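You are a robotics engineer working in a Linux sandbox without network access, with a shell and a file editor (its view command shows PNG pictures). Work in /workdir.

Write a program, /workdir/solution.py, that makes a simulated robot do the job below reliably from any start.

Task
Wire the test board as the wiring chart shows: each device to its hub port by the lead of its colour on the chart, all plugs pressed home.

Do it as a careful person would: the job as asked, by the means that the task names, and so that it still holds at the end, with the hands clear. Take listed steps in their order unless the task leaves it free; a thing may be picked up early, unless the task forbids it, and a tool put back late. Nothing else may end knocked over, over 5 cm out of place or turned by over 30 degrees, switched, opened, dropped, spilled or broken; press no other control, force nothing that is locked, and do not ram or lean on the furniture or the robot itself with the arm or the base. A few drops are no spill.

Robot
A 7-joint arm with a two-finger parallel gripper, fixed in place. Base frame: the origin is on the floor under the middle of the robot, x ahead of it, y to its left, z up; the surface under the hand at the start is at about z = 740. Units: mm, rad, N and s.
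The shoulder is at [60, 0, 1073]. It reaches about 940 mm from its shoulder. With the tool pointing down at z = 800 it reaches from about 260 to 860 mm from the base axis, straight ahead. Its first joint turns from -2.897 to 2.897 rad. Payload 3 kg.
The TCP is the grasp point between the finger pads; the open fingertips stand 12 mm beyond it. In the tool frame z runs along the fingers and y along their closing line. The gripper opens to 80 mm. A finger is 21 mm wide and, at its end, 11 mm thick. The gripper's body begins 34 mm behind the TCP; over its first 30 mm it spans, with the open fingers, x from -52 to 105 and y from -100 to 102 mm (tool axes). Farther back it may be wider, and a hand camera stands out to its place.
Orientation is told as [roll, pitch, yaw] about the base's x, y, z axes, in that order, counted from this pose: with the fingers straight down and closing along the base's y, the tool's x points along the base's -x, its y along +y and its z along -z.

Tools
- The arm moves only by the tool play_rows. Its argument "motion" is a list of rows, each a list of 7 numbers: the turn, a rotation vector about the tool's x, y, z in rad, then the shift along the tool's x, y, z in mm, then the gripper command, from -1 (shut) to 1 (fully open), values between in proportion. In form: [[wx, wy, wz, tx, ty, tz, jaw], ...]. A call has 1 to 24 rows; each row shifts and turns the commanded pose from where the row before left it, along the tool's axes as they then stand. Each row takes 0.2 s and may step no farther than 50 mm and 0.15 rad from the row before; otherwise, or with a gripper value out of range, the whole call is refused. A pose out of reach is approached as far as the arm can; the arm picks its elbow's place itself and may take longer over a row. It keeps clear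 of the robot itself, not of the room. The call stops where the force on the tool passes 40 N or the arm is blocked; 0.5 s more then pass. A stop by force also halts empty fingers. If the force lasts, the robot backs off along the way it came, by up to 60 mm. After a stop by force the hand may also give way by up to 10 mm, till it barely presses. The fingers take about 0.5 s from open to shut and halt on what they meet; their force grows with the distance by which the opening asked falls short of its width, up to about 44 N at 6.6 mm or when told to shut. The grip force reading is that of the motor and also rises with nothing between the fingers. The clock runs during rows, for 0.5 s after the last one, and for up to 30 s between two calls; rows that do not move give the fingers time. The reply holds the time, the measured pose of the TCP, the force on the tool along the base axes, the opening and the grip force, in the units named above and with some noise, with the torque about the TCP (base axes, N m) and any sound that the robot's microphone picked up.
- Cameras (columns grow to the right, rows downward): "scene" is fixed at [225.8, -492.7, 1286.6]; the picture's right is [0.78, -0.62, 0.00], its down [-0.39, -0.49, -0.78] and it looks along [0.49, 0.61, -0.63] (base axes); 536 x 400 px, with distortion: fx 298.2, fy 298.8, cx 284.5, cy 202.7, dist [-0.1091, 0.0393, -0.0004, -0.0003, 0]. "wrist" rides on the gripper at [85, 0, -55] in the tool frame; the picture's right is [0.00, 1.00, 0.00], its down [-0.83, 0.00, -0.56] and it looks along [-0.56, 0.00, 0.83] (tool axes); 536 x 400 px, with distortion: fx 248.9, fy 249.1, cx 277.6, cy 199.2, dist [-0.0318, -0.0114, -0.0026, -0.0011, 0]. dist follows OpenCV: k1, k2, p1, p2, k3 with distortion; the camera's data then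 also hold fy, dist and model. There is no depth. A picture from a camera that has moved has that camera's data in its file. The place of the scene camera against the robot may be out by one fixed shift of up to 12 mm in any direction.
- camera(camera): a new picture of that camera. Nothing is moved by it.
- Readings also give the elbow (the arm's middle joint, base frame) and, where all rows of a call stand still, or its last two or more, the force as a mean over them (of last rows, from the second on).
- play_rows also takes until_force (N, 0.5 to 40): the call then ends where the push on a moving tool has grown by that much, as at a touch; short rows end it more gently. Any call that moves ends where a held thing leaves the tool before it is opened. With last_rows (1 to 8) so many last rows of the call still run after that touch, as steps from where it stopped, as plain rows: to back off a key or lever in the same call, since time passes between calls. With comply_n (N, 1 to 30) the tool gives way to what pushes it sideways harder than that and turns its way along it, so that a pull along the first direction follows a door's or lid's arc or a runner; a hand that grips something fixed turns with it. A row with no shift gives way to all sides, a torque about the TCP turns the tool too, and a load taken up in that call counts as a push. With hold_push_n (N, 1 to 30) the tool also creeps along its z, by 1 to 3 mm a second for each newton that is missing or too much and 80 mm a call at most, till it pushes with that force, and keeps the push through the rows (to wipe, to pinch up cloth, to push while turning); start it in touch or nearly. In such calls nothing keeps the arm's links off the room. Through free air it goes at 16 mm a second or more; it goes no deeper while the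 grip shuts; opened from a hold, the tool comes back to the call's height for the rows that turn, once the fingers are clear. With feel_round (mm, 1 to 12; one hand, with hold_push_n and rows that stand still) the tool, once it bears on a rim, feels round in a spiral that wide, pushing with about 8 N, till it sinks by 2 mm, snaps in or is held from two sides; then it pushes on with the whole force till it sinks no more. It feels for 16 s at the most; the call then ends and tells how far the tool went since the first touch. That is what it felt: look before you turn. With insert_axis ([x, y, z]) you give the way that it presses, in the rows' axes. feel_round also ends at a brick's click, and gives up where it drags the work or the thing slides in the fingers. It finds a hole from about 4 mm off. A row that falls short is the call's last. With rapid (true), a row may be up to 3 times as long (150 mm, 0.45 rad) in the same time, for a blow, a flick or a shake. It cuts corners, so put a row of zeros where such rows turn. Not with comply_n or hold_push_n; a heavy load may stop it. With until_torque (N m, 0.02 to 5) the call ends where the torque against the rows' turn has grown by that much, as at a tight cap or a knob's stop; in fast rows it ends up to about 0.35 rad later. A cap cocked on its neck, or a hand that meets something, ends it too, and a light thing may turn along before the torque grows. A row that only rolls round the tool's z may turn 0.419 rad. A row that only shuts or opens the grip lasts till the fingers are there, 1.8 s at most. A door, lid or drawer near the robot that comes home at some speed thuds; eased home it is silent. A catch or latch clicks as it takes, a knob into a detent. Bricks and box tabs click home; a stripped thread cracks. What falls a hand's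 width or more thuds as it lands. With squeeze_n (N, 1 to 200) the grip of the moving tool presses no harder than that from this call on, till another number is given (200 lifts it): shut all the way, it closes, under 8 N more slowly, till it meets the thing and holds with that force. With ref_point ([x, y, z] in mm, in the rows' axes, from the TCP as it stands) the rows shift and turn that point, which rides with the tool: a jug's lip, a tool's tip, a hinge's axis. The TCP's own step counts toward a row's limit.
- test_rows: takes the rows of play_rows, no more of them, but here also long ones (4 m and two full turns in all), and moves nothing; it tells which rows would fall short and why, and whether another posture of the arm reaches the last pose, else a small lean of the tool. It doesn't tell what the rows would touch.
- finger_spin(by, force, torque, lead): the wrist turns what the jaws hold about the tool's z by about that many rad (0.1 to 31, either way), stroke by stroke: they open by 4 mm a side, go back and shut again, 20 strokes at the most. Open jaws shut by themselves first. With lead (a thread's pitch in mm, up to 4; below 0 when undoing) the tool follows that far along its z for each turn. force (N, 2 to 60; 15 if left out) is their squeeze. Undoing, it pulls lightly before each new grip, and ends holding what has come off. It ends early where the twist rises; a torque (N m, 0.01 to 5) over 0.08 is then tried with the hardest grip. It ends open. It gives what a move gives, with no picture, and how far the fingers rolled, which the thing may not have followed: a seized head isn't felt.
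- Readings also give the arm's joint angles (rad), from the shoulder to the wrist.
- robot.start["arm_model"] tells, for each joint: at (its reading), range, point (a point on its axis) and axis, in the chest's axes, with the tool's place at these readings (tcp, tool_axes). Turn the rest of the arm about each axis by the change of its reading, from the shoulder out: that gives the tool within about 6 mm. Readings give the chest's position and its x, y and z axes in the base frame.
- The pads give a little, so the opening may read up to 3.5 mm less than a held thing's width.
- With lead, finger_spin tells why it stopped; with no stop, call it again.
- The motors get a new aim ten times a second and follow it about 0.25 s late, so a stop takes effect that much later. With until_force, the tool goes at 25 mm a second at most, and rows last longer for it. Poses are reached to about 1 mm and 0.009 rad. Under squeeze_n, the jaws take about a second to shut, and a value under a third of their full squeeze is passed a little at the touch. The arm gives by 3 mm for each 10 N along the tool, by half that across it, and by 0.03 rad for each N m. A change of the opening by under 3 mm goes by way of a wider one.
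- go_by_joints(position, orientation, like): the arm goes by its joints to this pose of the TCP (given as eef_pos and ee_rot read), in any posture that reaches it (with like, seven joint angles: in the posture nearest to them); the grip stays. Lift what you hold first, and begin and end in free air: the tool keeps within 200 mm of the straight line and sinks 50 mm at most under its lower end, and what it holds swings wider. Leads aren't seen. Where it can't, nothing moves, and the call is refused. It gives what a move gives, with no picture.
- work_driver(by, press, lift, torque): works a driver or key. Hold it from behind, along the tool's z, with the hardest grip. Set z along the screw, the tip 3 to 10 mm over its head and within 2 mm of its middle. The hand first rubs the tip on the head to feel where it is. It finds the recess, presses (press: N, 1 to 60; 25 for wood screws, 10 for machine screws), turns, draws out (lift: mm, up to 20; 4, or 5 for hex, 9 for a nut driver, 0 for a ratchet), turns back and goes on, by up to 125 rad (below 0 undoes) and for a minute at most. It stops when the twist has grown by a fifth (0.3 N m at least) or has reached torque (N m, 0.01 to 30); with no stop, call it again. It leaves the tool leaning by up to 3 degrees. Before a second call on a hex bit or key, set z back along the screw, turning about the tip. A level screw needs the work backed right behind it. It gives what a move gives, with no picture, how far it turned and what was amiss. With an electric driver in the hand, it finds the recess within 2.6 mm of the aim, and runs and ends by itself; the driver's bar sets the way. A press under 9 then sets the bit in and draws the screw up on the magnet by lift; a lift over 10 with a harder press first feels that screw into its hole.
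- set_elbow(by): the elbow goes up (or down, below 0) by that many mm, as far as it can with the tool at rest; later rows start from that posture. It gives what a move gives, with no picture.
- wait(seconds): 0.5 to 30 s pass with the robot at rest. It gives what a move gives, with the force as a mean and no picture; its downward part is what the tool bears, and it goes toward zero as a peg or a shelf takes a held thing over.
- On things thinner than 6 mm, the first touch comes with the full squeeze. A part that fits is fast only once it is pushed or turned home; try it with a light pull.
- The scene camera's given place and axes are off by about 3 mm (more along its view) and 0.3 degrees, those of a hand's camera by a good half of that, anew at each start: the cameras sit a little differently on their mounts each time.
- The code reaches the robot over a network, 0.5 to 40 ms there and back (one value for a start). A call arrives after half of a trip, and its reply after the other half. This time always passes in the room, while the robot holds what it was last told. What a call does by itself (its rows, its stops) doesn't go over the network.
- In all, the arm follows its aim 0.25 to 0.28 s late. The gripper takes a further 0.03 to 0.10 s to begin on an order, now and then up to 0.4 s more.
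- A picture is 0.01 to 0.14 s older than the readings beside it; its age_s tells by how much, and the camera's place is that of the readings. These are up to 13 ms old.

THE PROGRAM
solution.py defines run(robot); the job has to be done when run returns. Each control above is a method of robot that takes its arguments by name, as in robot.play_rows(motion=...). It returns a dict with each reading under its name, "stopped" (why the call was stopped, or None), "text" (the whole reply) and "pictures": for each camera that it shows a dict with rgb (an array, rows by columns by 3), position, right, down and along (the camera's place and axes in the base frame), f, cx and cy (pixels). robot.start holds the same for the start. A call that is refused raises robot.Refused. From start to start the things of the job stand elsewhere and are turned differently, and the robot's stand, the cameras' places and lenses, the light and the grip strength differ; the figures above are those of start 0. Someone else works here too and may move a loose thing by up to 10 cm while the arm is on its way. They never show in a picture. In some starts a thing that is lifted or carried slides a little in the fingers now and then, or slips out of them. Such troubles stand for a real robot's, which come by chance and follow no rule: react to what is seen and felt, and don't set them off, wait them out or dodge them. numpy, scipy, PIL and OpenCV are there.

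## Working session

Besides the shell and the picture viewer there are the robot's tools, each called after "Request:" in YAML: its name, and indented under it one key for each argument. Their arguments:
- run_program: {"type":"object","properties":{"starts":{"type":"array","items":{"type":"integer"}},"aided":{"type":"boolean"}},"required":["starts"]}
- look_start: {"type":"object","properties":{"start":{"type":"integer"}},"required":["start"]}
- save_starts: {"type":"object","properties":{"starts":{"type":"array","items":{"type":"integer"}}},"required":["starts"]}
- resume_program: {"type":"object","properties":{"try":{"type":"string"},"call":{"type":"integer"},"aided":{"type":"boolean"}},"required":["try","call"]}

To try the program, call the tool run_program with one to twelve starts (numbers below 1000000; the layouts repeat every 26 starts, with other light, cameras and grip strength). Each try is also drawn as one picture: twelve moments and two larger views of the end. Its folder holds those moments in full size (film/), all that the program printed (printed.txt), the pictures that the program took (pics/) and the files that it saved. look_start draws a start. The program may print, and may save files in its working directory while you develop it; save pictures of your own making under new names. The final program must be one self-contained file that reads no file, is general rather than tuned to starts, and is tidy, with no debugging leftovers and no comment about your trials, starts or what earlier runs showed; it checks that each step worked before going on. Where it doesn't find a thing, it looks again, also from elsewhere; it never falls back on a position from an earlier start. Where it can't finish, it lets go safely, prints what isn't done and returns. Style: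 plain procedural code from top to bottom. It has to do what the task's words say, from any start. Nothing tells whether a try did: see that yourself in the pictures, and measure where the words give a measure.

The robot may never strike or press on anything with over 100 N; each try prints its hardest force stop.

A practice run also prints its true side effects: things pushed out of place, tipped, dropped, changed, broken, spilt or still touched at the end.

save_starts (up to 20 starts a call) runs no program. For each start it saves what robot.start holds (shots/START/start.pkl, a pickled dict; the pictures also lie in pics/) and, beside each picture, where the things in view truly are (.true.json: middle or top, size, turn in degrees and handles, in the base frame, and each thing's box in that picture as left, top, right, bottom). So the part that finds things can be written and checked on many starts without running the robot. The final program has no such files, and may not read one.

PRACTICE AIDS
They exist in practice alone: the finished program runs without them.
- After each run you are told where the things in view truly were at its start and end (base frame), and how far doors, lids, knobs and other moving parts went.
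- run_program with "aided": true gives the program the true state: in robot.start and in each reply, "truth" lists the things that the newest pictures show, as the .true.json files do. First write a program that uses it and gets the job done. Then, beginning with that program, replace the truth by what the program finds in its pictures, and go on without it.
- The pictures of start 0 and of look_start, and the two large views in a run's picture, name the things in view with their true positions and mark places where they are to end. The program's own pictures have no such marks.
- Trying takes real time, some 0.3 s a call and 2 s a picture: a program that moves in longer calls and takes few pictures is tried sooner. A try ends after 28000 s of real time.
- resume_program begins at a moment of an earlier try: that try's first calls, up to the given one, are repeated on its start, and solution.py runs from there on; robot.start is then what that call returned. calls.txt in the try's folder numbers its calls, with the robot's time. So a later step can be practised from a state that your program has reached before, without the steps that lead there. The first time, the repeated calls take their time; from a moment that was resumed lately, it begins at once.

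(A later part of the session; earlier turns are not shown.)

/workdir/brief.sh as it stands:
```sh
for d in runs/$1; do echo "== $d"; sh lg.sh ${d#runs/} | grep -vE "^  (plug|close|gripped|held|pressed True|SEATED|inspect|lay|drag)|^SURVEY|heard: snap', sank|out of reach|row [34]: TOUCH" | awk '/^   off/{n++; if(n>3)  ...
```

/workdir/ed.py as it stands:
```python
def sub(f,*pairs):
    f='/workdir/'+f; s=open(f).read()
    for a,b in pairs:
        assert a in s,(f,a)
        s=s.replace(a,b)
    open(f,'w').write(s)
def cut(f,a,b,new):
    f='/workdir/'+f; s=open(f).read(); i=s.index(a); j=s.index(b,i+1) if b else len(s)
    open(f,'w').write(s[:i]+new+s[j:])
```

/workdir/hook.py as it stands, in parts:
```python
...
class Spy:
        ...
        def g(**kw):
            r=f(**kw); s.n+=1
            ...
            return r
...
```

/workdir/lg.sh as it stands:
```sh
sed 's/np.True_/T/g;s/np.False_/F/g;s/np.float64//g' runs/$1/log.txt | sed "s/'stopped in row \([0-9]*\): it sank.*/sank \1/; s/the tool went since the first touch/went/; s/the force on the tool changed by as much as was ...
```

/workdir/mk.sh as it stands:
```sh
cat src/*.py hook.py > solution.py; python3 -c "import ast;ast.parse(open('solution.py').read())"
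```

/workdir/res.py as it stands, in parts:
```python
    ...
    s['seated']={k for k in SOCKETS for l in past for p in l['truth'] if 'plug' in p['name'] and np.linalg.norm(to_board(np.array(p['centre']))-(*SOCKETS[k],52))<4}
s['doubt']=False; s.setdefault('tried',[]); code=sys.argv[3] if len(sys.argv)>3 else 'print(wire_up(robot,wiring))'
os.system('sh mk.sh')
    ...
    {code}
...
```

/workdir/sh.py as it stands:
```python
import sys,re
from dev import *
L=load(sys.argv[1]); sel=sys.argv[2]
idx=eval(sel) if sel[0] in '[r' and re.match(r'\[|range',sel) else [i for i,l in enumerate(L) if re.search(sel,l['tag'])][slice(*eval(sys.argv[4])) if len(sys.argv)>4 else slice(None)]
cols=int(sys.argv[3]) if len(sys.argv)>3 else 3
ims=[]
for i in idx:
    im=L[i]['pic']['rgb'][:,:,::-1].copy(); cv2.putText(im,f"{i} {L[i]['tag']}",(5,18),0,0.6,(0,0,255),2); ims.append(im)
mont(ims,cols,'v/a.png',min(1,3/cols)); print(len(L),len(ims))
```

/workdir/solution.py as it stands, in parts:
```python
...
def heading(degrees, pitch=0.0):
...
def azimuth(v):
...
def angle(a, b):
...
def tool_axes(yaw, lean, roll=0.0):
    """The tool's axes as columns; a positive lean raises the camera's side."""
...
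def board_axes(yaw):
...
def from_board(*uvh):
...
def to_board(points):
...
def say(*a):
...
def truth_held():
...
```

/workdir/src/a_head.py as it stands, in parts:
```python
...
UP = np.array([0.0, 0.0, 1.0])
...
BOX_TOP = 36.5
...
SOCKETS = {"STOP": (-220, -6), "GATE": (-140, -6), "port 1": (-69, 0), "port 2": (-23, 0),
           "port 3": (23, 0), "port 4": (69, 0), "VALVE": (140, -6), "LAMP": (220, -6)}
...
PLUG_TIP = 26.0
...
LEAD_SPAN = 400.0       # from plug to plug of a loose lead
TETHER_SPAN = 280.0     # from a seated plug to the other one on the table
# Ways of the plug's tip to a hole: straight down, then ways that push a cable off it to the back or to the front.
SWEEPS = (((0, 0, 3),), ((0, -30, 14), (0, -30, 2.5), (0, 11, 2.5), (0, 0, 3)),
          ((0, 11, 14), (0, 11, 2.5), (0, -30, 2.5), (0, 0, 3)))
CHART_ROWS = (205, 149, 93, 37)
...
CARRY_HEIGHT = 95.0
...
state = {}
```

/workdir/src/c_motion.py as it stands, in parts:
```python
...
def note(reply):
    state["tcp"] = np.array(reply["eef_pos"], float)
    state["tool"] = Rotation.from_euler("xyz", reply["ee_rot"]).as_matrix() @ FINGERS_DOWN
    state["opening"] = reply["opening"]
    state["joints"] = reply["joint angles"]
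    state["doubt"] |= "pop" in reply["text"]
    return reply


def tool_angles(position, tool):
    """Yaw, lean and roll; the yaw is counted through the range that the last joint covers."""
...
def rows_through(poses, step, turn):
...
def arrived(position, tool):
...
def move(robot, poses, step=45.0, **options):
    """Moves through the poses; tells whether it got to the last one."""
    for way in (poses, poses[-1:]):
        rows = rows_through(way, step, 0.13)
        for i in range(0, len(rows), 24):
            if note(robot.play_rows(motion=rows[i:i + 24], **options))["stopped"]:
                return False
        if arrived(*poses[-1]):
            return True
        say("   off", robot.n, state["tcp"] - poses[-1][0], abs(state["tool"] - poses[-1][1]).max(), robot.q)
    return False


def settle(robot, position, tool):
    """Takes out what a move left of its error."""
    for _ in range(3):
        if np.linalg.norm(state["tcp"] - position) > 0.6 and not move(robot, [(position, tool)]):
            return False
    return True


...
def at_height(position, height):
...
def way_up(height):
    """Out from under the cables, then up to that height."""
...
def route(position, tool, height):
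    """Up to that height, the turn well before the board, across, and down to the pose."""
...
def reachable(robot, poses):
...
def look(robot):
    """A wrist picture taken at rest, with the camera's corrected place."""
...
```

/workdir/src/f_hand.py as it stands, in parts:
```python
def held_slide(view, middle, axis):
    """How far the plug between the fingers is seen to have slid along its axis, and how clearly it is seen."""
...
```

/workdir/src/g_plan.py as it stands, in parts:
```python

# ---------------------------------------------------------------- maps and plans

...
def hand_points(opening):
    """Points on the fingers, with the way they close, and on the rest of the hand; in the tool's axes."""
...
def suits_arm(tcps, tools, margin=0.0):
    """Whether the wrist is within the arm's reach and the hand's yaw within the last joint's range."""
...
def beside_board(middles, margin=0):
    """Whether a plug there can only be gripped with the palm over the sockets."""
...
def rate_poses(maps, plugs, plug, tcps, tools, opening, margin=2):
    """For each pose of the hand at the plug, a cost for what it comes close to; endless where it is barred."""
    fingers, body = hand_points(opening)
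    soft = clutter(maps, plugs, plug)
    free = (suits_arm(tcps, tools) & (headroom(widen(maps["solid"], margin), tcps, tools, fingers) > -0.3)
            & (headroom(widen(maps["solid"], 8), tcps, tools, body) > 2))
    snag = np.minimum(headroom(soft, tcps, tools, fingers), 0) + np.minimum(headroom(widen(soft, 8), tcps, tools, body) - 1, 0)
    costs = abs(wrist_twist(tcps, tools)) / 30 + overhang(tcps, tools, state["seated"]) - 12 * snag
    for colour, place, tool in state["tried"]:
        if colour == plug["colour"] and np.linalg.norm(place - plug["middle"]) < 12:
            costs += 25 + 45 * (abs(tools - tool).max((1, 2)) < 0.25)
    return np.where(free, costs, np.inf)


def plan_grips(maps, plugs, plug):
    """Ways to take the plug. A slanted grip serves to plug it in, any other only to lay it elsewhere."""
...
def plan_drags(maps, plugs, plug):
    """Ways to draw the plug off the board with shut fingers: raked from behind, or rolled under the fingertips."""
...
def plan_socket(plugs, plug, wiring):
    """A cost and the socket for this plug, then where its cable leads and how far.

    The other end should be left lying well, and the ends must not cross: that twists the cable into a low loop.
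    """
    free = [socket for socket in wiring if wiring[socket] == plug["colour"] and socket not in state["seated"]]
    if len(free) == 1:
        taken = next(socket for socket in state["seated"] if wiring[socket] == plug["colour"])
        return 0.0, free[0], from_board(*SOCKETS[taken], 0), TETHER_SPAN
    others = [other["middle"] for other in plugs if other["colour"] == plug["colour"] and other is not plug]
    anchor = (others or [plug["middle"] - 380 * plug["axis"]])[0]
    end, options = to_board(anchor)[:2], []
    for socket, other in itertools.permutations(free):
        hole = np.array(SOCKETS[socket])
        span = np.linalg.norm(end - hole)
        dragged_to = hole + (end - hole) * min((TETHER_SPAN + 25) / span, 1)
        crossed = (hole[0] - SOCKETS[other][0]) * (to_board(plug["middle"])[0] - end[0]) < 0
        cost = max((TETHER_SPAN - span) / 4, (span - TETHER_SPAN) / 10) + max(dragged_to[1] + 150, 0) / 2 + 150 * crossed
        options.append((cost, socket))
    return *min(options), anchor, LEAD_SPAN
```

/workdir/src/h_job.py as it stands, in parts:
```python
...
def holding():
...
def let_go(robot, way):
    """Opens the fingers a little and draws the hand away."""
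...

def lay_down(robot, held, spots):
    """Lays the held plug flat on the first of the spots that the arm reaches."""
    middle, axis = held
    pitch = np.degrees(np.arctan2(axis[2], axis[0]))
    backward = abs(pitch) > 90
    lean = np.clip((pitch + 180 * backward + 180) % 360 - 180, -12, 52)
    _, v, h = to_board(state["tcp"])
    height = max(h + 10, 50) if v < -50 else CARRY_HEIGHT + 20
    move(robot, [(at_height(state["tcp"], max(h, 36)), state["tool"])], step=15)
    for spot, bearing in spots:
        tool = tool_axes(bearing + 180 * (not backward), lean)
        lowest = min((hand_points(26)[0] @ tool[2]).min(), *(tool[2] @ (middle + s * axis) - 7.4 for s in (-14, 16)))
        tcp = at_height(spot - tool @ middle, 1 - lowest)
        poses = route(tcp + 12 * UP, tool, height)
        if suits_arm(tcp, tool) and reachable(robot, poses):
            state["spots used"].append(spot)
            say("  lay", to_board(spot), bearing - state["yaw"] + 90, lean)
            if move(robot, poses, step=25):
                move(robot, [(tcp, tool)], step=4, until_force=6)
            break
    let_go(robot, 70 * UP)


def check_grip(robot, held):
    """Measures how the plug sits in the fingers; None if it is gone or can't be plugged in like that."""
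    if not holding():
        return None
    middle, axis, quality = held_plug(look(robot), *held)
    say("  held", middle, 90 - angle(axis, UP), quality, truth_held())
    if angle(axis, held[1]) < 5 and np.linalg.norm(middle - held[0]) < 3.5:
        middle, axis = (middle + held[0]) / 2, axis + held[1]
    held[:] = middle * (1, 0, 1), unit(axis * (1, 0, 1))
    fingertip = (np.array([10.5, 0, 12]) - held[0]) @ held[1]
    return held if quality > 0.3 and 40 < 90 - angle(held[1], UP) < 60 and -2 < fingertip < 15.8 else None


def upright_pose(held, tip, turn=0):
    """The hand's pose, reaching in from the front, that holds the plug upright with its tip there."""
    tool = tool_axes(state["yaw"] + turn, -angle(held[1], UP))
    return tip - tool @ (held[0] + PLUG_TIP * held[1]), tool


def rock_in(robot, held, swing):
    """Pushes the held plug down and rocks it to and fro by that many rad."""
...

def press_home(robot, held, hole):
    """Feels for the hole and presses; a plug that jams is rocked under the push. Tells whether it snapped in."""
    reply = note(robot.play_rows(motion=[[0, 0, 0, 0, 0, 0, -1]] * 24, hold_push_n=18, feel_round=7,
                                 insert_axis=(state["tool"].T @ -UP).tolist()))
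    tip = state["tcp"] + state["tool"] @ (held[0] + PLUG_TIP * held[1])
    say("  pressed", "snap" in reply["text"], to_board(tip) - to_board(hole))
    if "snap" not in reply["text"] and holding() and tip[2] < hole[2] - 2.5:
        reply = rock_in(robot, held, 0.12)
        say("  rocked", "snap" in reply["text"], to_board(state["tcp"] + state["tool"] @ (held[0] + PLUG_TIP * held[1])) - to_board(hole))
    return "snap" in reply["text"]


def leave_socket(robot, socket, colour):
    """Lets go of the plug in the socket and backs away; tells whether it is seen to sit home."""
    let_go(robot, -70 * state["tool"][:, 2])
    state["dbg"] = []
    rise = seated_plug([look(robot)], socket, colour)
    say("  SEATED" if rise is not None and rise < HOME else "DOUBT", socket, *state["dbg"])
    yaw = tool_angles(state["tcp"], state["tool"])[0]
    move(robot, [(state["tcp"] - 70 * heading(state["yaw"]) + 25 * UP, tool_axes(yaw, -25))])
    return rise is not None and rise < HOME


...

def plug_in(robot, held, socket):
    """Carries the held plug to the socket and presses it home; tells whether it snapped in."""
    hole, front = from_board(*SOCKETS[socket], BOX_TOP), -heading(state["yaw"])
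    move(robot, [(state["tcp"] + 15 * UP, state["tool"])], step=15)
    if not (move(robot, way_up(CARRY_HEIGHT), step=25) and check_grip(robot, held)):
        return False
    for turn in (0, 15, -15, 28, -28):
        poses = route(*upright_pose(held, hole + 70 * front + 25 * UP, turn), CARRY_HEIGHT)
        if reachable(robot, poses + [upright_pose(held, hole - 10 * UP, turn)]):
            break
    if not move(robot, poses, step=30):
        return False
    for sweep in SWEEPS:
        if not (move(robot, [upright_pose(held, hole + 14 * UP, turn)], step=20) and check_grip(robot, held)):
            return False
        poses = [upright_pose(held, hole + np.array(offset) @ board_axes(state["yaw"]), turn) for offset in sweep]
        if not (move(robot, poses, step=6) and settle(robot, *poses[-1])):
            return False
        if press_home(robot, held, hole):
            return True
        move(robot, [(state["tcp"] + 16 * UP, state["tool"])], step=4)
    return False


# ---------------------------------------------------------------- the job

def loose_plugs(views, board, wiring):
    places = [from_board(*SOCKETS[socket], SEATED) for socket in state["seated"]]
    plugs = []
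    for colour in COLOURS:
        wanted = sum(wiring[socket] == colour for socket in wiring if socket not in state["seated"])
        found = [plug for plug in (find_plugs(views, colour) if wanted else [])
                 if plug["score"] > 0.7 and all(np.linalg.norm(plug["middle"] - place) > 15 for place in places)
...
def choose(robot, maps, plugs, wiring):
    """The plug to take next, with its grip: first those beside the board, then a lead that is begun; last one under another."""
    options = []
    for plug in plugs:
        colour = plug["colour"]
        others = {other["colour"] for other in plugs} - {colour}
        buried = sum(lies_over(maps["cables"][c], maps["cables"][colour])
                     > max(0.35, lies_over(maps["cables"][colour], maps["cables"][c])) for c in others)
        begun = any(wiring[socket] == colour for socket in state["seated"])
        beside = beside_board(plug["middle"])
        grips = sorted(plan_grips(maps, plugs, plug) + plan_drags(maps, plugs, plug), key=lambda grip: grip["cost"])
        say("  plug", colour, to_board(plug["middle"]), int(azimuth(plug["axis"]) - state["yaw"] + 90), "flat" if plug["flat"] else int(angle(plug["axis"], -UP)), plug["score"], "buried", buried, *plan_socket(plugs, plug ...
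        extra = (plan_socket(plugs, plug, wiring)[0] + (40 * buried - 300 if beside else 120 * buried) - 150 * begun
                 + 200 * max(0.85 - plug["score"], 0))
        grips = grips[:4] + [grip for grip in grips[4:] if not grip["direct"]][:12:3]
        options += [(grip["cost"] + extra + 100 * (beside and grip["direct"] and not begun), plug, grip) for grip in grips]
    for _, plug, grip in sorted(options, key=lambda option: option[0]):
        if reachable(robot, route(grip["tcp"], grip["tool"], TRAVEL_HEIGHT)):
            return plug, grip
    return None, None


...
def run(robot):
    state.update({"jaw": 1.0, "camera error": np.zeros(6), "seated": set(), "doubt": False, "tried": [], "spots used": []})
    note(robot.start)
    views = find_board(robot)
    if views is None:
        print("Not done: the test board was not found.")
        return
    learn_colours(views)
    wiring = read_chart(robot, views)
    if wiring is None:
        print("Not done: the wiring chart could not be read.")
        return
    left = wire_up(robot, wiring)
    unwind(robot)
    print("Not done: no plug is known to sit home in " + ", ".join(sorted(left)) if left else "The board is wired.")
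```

View /workdir/v/a.png

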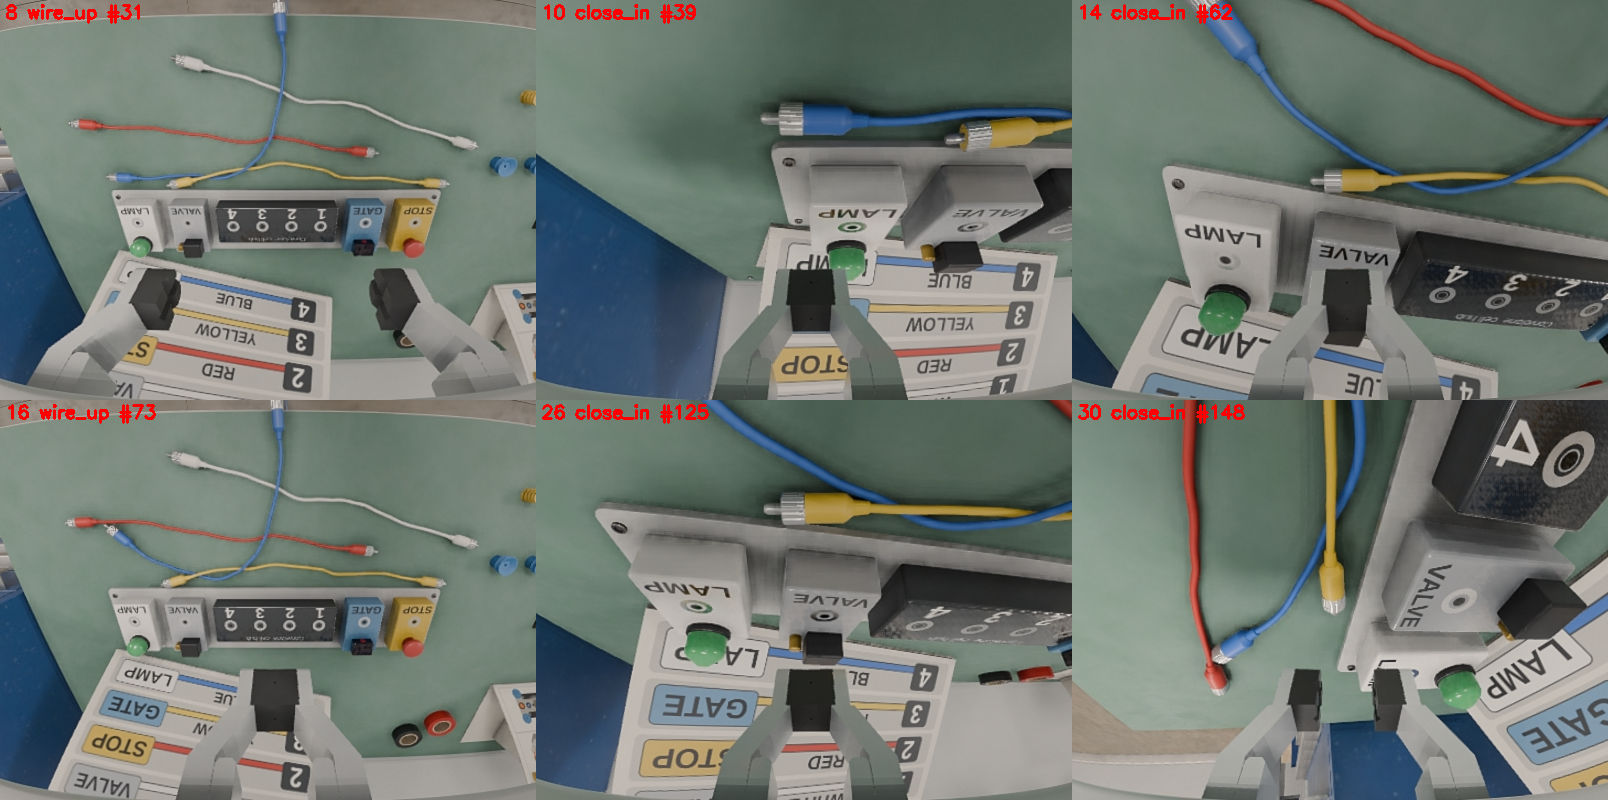

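```bash
cd /workdir && python3 - <<'E'
from ed import *
sub('src/a_head.py',
('''# Ways of the plug's tip to a hole: straight down, then ways that push a cable off it to the back or to the front.
SWEEPS = (((0, 0, 3),), ((0, -30, 14), (0, -30, 2.5), (0, 11, 2.5), (0, 0, 3)),
          ((0, 11, 14), (0, 11, 2.5), (0, -30, 2.5), (0, 0, 3)))''',
'''# Ways of the plug's tip to a hole: straight down, then ways that push a cable off it to the front or to the back.
SWEEPS = (((0, 0, 3),), ((0, 11, 14), (0, 11, 2.5), (0, -30, 2.5), (0, 0, 3)),
          ((0, -30, 14), (0, -30, 2.5), (0, 11, 2.5), (0, 0, 3)))'''))
sub('src/c_motion.py',
('''    state["joints"] = reply["joint angles"]
''','''    state["joints"] = reply["joint angles"]
    state["force"] = np.linalg.norm(reply["ft_force"])
'''),
('''    """Takes out what a move left of its error."""
    for _ in range(3):
        if np.linalg.norm(state["tcp"] - position) > 0.6 and not move(robot, [(position, tool)]):
            return False
    return True''','''    """Takes out what a move left of its error, unless the hand bears on something; tells whether it is there."""
    for _ in range(3):
        if np.linalg.norm(state["tcp"] - position) > 0.6 and state["force"] < 5:
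            note(robot.play_rows(motion=rows_through([(position, tool)], 10, 0.13)))
    return arrived(position, tool)'''),
('''        if arrived(*poses[-1]):
            return True
''','''        if arrived(*poses[-1]):
            return True
        if state["force"] > 10:
            return False
'''))
sub('src/g_plan.py',('tools, body) - 1, 0)','tools, body) - 3, 0)'))
cut('src/h_job.py','def lay_down','def upright_pose','''def lay_down(robot, held, spots):
    """Lays the held plug flat on the first of the spots that the arm reaches, or else sets it down before the board."""
    middle, axis = held
    pitch = np.degrees(np.arctan2(axis[2], axis[0]))
    backward = abs(pitch) > 90
    lean = np.clip((pitch + 180 * backward + 180) % 360 - 180, -26, 52)
    u, v, h = to_board(state["tcp"])
    height = max(h + 10, 50) if v < -50 else CARRY_HEIGHT + 20
    move(robot, [(at_height(state["tcp"], max(h, 36)), state["tool"])], step=15)
    yaw, present_lean, _ = tool_angles(state["tcp"], state["tool"])
    places = [(spot, tool_axes(bearing + 180 * (not backward), lean)) for spot, bearing in spots]
    places += [(from_board(0.8 * u, -170, 0), tool_axes(yaw, max(present_lean, least))) for least in (0, -25, -35)]
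    for spot, tool in places:
        lowest = min((hand_points(26)[0] @ tool[2]).min(), *(tool[2] @ (middle + s * axis) - 7.4 for s in (-14, 18)))
        tcp = at_height(spot - tool @ middle, 1 - lowest)
        poses = route(tcp + 12 * UP, tool, height)
        if suits_arm(tcp, tool) and reachable(robot, poses):
            state["spots used"].append(spot)
            say("  lay", to_board(spot), azimuth(tool @ axis) - state["yaw"] + 90, lean, len(spots))
            if move(robot, poses, step=25):
                move(robot, [(tcp, tool)], step=4, until_force=6)
            break
    let_go(robot, 70 * UP)


def check_grip(robot, held):
    """Looks at how the plug sits in the fingers; tells whether it can be plugged in like that."""
    if not holding():
        return False
    slide, clarity = held_slide(look(robot), *held)
    held[0] = held[0] + np.clip(slide, -4, 4) * held[1]
    say("  held", held[0], 90 - angle(held[1], UP), slide, clarity, truth_held())
    return clarity > 0.3 and abs(slide) < 4.5 and (np.array([10.5, 0, 12]) - held[0]) @ held[1] < 15.3


''')
cut('src/h_job.py','def press_home','def leave_socket','''def press_home(robot, held, hole):
    """Feels for the hole and presses; a plug that jams is rocked under the push. Tells whether it went in, and snapped."""
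    reply = note(robot.play_rows(motion=[[0, 0, 0, 0, 0, 0, -1]] * 24, hold_push_n=18, feel_round=7,
                                 insert_axis=(state["tool"].T @ -UP).tolist()))
    tip = state["tcp"] + state["tool"] @ (held[0] + PLUG_TIP * held[1]) - hole
    say("  pressed", "snap" in reply["text"], tip @ board_axes(state["yaw"]).T)
    entered = holding() and np.hypot(*tip[:2]) < 3.5 and -11 < tip[2] < -4
    if entered and "snap" not in reply["text"]:
        reply = rock_in(robot, held, 0.12)
        say("  rocked", "snap" in reply["text"], to_board(state["tcp"] + state["tool"] @ (held[0] + PLUG_TIP * held[1])) - to_board(hole))
    return entered, "snap" in reply["text"]


''')
cut('src/h_job.py','def plug_in','# ------------','''def plug_in(robot, held, socket):
    """Carries the held plug to the socket and presses it home; tells whether it snapped in."""
    hole, front = from_board(*SOCKETS[socket], BOX_TOP), -heading(state["yaw"])
    move(robot, [(state["tcp"] + 15 * UP, state["tool"])], step=15)
    if not (move(robot, way_up(CARRY_HEIGHT), step=25) and holding()):
        return False
    for turn in (0, 15, -15, 28, -28):
        poses = route(*upright_pose(held, hole + 70 * front + 25 * UP, turn), CARRY_HEIGHT)
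        if reachable(robot, poses + [upright_pose(held, hole - 10 * UP, turn)]):
            break
    else:
        return False
    if not (move(robot, poses, step=30) and holding()):
        return False
    for _ in SWEEPS:
        if not (move(robot, [upright_pose(held, hole + 14 * UP, turn)], step=20) and check_grip(robot, held)):
            return False
        sweep = SWEEPS[state["presses"].count(socket) % len(SWEEPS)]
        state["presses"].append(socket)
        poses = [upright_pose(held, hole + np.array(offset) @ board_axes(state["yaw"]), turn) for offset in sweep]
        if not (move(robot, poses, step=6) and settle(robot, *poses[-1]) and holding()):
            return False
        entered, snapped = press_home(robot, held, hole)
        if snapped:
            return True
        move(robot, [(state["tcp"] + 22 * UP, state["tool"])], step=4)
        if not entered:
            return False
    return False


''')
sub('src/h_job.py',('"tried": [], ','"tried": [],\n                  "presses": [], '))
sub('res.py',("s.setdefault('tried',[]);","s.setdefault('tried',[]); s.setdefault('presses',[]);"))
E
sh mk.sh; python3 -c "import ast;ast.parse(open('solution.py').read())"; for s in 2 1; do sh brief.sh 022_start$s 50; done; sh lg.sh 022_start17 | grep inspect;  sh lg.sh 022_start6 | grep -A8 "DOUBT GATE" | cut -c1-150
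```

```text
== runs/022_start2
41 yellow [121,-73] aside 58 0 65 [11,-28,0]
64 white [73,-240] VALVE 2 [88,48,0]
106 white [-138,-181,10] port 1 4 [-53,35,0]
147 blue [214,-148] LAMP 3 [93,44,0]
188 blue [-97,-101] aside 68 0 65 [19,-28,0]
   off 193 [-0,-2,-6] 0.00 [0.908, 0.684, 0.138, 2.225, 0.07, -0.248, -0.23]
212 red [268,-110] aside 41 [43,0,0]
243 blue [-76,-154] aside 74 32 3.50 [124,17,7]
274 blue [24,-203] port 4 4 [-20,44,0]
315 yellow [-270,-150] aside 40 [76,0,0]
344 red [282,-179] port 2 7 [54,44,0]
384 red [-83,-185] STOP 2 [19,48,0]
425 yellow [-214,-227] GATE 4 [-50,48,0]
468 yellow [156,-129] aside 63 [60,-26,-0]
497 yellow [73,-180] port 3 1 [17,48,0]
   off 499 [2,3,4] 0.00 [0.792, 0.73, 0.038, 1.662, -0.211, 1.574, -0.155]
== runs/022_start1
41 yellow [185,-66] aside 59 0 65 [-1,-28,0]
61 yellow [-222,-59] aside 68 0 36 [-1,0,0]
80 yellow [-222,-60] aside 138 0 36 [0,0,0]
101 yellow [-222,-65] aside 128 0 65 [1,-28,0]
122 yellow [-217,-105] aside 41 [108,0,0]
148 red [266,-200] port 2 3 [88,44,0]
188 red [-137,-210] STOP 4 [-17,44,0]
227 white [189,-216] VALVE 2 [93,48,0]
268 white [-125,-185] port 1 5 [-45,48,0]
308 yellow [-213,-182] GATE 5 [-32,44,-0]
347 yellow [154,-128] aside 82 32 5.00 [60,-12,0]
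375 yellow [65,-174] port 3 1 [84,48,0]
413 blue [261,-116] aside 47 [-72,18,-0]
440 blue [220,-196] LAMP 2 [77,48,0]
481 blue [-95,-106] aside 66 0 65 [21,-28,0]
504 blue [-67,-158] port 4 31 [-50,44,0]
  inspect GATE [0.0, 0.77, 1.0, 0.48] [-0.5, 0.79, 1.0, 0.48]
  inspect LAMP [-0.2, 0.67, 1.0, 0.47] [0.2, 0.72, 1.0, 0.45]
  inspect STOP [0.0, 0.74, 1.0, 0.45] [-0.4, 0.71, 1.0, 0.46]
  inspect VALVE [0.4, 0.32, 1.0, 0.42] [0.6, 0.29, 1.04, 0.4]
  inspect port 1 [0.3, 0.44, -0.11, 0.33] [0.1, 0.51, 0.01, 0.36] [-0.2, 0.32, 0.56, 0.36]
  inspect port 2 [0.3, 0.74, 1.0, 0.53] [0.1, 0.78, 1.0, 0.46] [-0.3, 0.74, 1.0, 0.45]
  inspect port 3 [-1.6, 1.35, 0.61, 0.4] [-0.1, 0.66, 1.0, 0.46] [-0.1, 0.69, 1.0, 0.5]
  inspect port 4 [0.0, 0.72, 1.0, 0.4] [-0.3, 0.73, 1.0, 0.45] [-0.1, 0.72, 1.0, 0.36]
  inspect GATE [0.3, 0.75, 1.0, 0.44] [0.0, 0.76, 1.0, 0.38]
  inspect LAMP [-0.4, 0.7, 1.0, 0.5] [-0.1, 0.68, 1.0, 0.45]
  inspect STOP [0.0, 0.72, 1.0, 0.43] [-0.1, 0.66, 1.0, 0.46]
  inspect VALVE [0.2, 0.31, 0.99, 0.41] [0.6, 0.31, 1.05, 0.39]
  inspect port 1 [0.3, 0.43, -0.28, 0.35] [0.5, 0.16, 0.6, 0.37] [0.1, 0.42, 0.9, 0.41]
  inspect port 2 [0.3, 0.74, 1.0, 0.43] [0.3, 0.75, 1.0, 0.43] [-0.5, 0.77, 1.0, 0.44]
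  inspect port 3 [-0.5, 0.92, 0.56, 0.33] [-0.4, 0.6, 1.0, 0.45] [-0.1, 0.72, 1.0, 0.49]
  inspect port 4 [0.1, 0.73, 1.0, 0.41] [-0.5, 0.76, 1.0, 0.42] [-0.3, 0.7, 1.0, 0.37]
DOUBT GATE [1.0, 0.7, 1.0, 0.29]
  inspect GATE [0.6, 0.63, 1.0, 0.38] [1.0, 0.65, 1.0, 0.34]
  inspect LAMP [0.5, 0.56, 1.0, 0.41] [0.4, 0.61, 1.0, 0.41]
  inspect STOP [0.7, 0.64, 1.0, 0.39] [0.5, 0.59, 1.0, 0.45]
  inspect VALVE [0.0, 0.29, 0.91, 0.38] [-0.1, 0.25, 0.98, 0.38]
  inspect port 1 [0.5, 0.34, 0.78, 0.31] [0.4, 0.39, 0.99, 0.29] [0.2, 0.34, 0.96, 0.33]
  inspect port 2 [0.7, 0.58, 1.0, 0.42] [0.6, 0.63, 1.0, 0.41] [0.7, 0.63, 1.0, 0.41]
  inspect port 3 [0.4, 0.6, 1.0, 0.38] [0.8, 0.62, 1.0, 0.34] [0.5, 0.55, 1.0, 0.39]
  inspect port 4 [0.5, 0.59, 1.0, 0.35] [0.6, 0.64, 1.0, 0.34] [0.4, 0.61, 1.0, 0.31]
```

```bash
cd /workdir && python3 res.py 022_start1 60 "rounds(robot,wiring,1)" && cat >> solution.py <<'E'
def yel():
    return [(to_board(np.array(p['centre'])).round(1).tolist(),p['yaw'],p['tilt']) for p in ROBOT.truth if p['name']=='yellow plug']
def drag(robot, tcp, tool, way):
    move(robot, [(tcp, tool)], step=3, until_force=5); print(way,to_board(state['tcp']),to_board(tcp))
    for k in range(4):
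        rows = rows_through([(state["tcp"] + 9 * heading(azimuth(tool[:, 0])), tool)], 3.5, 0.1)
        r=note(robot.play_rows(motion=rows, hold_push_n=4, insert_axis=(tool.T @ -UP).tolist())); look(robot); print(to_board(state['tcp']).round(1),r['ft_force'],yel())
    move(robot, [(state["tcp"] + 40 * UP, tool)], step=10); look(robot); print(yel())
E
```

```text
set()
```

Request:
resume_program:
  try: "022_start1"
  call: 60
  aided: true

```text
start 1: the program ran to its end; ended at 130 s after 34 calls; force stops 0; side effects: none; picture: runs/023_start1/film.png
truly, at the start (base frame, mm): red lead middle [369.0, 364.0, 743.0]; red plug middle [224.0, 507.0, 747.0], turned 45.0 degrees; red plug middle [514.0, 220.0, 747.0], turned 45.0 degrees; yellow lead middle [409.0, 520.0, 743.0]; yellow plug middle [268.0, 667.0, 747.0], turned 44.0 degrees; yellow plug middle [550.0, 373.0, 747.0], turned 44.0 degrees; white lead middle [296.0, 401.0, 743.0]; white plug middle [144.0, 537.0, 747.0], turned 48.0 degrees; white plug middle [447.0, 265.0, 747.0], turned 48.0 degrees; blue lead middle [421.0, 430.0, 743.0]; blue plug middle [277.0, 573.0, 747.0], turned 45.0 degrees; blue plug middle [566.0, 287.0, 747.0], turned 45.0 degrees
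truly, at the end (base frame, mm): red lead middle [369.0, 364.0, 743.0]; red plug middle [224.0, 507.0, 747.0], turned 45.0 degrees; red plug middle [514.0, 220.0, 747.0], turned 45.0 degrees; yellow lead middle [402.0, 516.0, 744.0]; yellow plug middle [262.0, 662.0, 747.0], turned 44.0 degrees; yellow plug middle [496.0, 341.0, 747.0], turned -168.0 degrees; white lead middle [296.0, 401.0, 743.0]; white plug middle [144.0, 537.0, 747.0], turned 48.0 degrees; white plug middle [447.0, 265.0, 747.0], turned 48.0 degrees; blue lead middle [416.0, 419.0, 743.0]; blue plug middle [280.0, 570.0, 747.0], turned 45.0 degrees; blue plug middle [566.0, 288.0, 747.0], turned 66.0 degrees; suction cup middle [151.0, 733.0, 753.0], turned 45.0 degrees; suction cup middle [107.0, 777.0, 753.0], turned 45.0 degrees; part sensor middle [115.0, 932.0, 769.0], turned 45.0 degrees; wiring chart middle [636.0, 695.0, 873.0], turned -50.0 degrees
truly, parts that move: top tool cabinet drawer slides from 0 (shut) to 375 (open) mm: 0 at the start, 0 to 0 on the way, 0 at the end
36 [-221.84899588  -49.80845819   27.24076053] [-222.04733507  -50.24916389   26.8       ]
[-221.9  -57.9   26.8] [0.8, -0.7, 7.8] [([-221.8, -61.1, 7.1], 43.0, 90), ([168.5, -127.7, 7.1], 10.0, 90)]
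[-222.1  -67.2   26.6] [2.6, 0.1, 4.0] [([-221.8, -65.3, 7.1], 43.0, 90), ([168.5, -127.7, 7.1], 10.0, 91)]
[-222.5  -76.2   26.1] [1.3, 1.5, 2.6] [([-222.5, -70.2, 7.1], 43.0, 90), ([169.9, -127.7, 7.1], -168.0, 91)]
[-222.6  -86.4   26.3] [-1.2, -1.8, 5.6] [([-221.8, -75.2, 7.1], 43.0, 90), ([169.9, -127.7, 7.1], -168.0, 91)]
[([-222.5, -66.0, 7.1], 44.0, 90), ([169.9, -127.7, 7.1], -168.0, 91)]
```

```bash
cd /workdir && python3 sh.py 023_start1 "[1,3,4,5,6,7,8]" 4
```

```text
9 7
```

View /workdir/v/a.png

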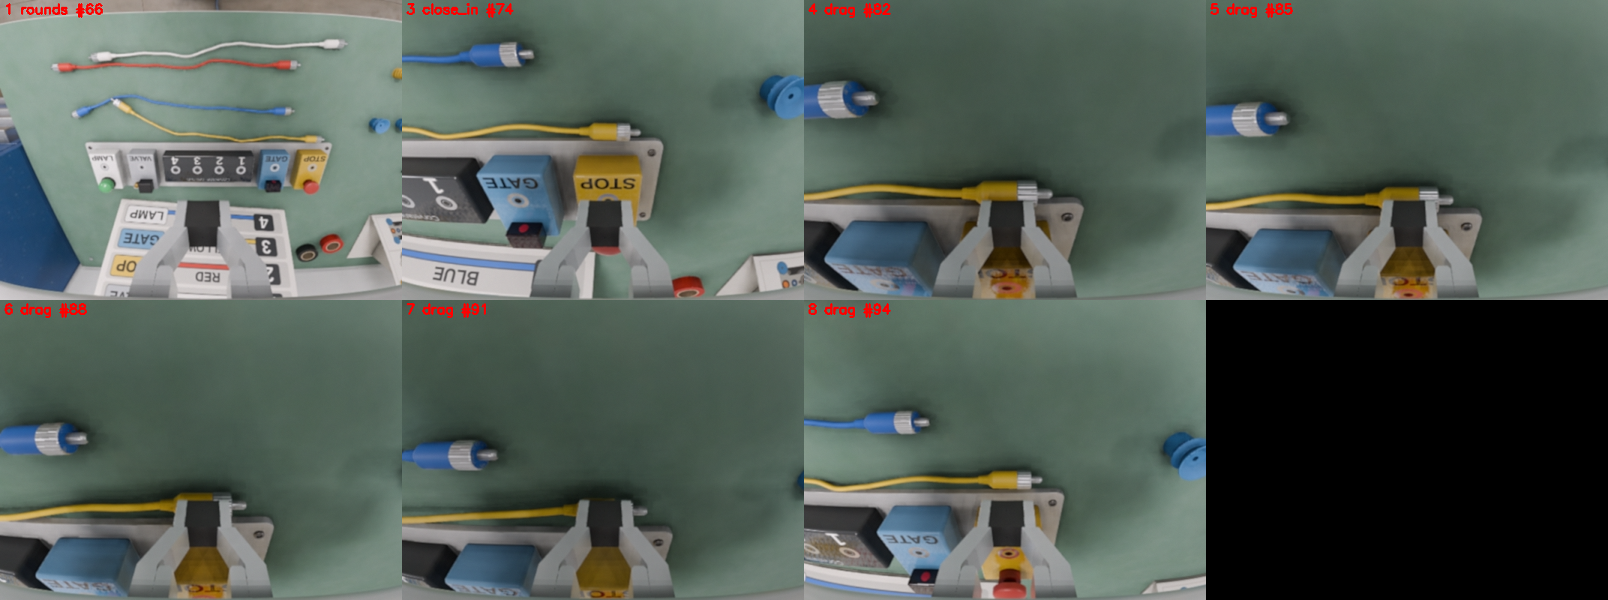

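```bash
cd /workdir && python3 - <<'E'
from ed import *
sub('src/a_head.py',('''# Ways of the plug's tip''','''TOW_SPAN = 515.0        # from a plug that is to be towed off the board to the other one's new place
# Ways of the plug's tip'''))
sub('src/g_plan.py',
('''    return *min(options), anchor, LEAD_SPAN''','''    return *min(options), anchor, TOW_SPAN if others and beside_board(anchor, -35) else LEAD_SPAN'''))
cut('src/h_job.py','''        begun = any(''','''    for _, plug, grip in sorted(options''','''        cost, _, _, span = plan_socket(plugs, plug, wiring)
        grips = sorted(plan_grips(maps, plugs, plug) + plan_drags(maps, plugs, plug), key=lambda grip: grip["cost"])
        say("  plug", colour, to_board(plug["middle"]), int(azimuth(plug["axis"]) - state["yaw"] + 90), "flat" if plug["flat"] else int(angle(plug["axis"], -UP)), plug["score"], "buried", buried, *plan_socket(plugs, plug, wiring)[:2], [(int(g["cost"]), g["direct"]) for g in grips[:1]])
        beside = beside_board(plug["middle"])
        extra = (40 * buried - 300 if beside or span == TOW_SPAN else 120 * buried + cost) + 200 * max(0.85 - plug["score"], 0)
        for grip in grips[:4] + [grip for grip in grips[4:] if not grip["direct"]][:12:3]:
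            if span == TETHER_SPAN:
                grip["cost"] -= 150
            elif grip["direct"] and (beside or span == TOW_SPAN):
                grip.update(cost=grip["cost"] + 50, direct=False)
            options.append((grip["cost"] + extra, plug, grip))
''')
E
sh mk.sh; sed -n '/^def choose/,/^def work_on/p' src/h_job.py
```

```text
def choose(robot, maps, plugs, wiring):
    """The plug to take next, with its grip: first those beside the board, then a lead that is begun; last one under another."""
    options = []
    for plug in plugs:
        colour = plug["colour"]
        others = {other["colour"] for other in plugs} - {colour}
        buried = sum(lies_over(maps["cables"][c], maps["cables"][colour])
                     > max(0.35, lies_over(maps["cables"][colour], maps["cables"][c])) for c in others)
        cost, _, _, span = plan_socket(plugs, plug, wiring)
        grips = sorted(plan_grips(maps, plugs, plug) + plan_drags(maps, plugs, plug), key=lambda grip: grip["cost"])
        say("  plug", colour, to_board(plug["middle"]), int(azimuth(plug["axis"]) - state["yaw"] + 90), "flat" if plug["flat"] else int(angle(plug["axis"], -UP)), plug["score"], "buried", buried, *plan_socket(plugs, plug, wiring)[:2], [(int(g["cost"]), g["direct"]) for g in grips[:1]])
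        beside = beside_board(plug["middle"])
        extra = (40 * buried - 300 if beside or span == TOW_SPAN else 120 * buried + cost) + 200 * max(0.85 - plug["score"], 0)
        for grip in grips[:4] + [grip for grip in grips[4:] if not grip["direct"]][:12:3]:
            if span == TETHER_SPAN:
                grip["cost"] -= 150
            elif grip["direct"] and (beside or span == TOW_SPAN):
                grip.update(cost=grip["cost"] + 50, direct=False)
            options.append((grip["cost"] + extra, plug, grip))
    for _, plug, grip in sorted(options, key=lambda option: option[0]):
        if reachable(robot, route(grip["tcp"], grip["tool"], TRAVEL_HEIGHT)):
            return plug, grip
    return None, None


def work_on(robot, views, maps, plugs, plug, grip, wiring):
```

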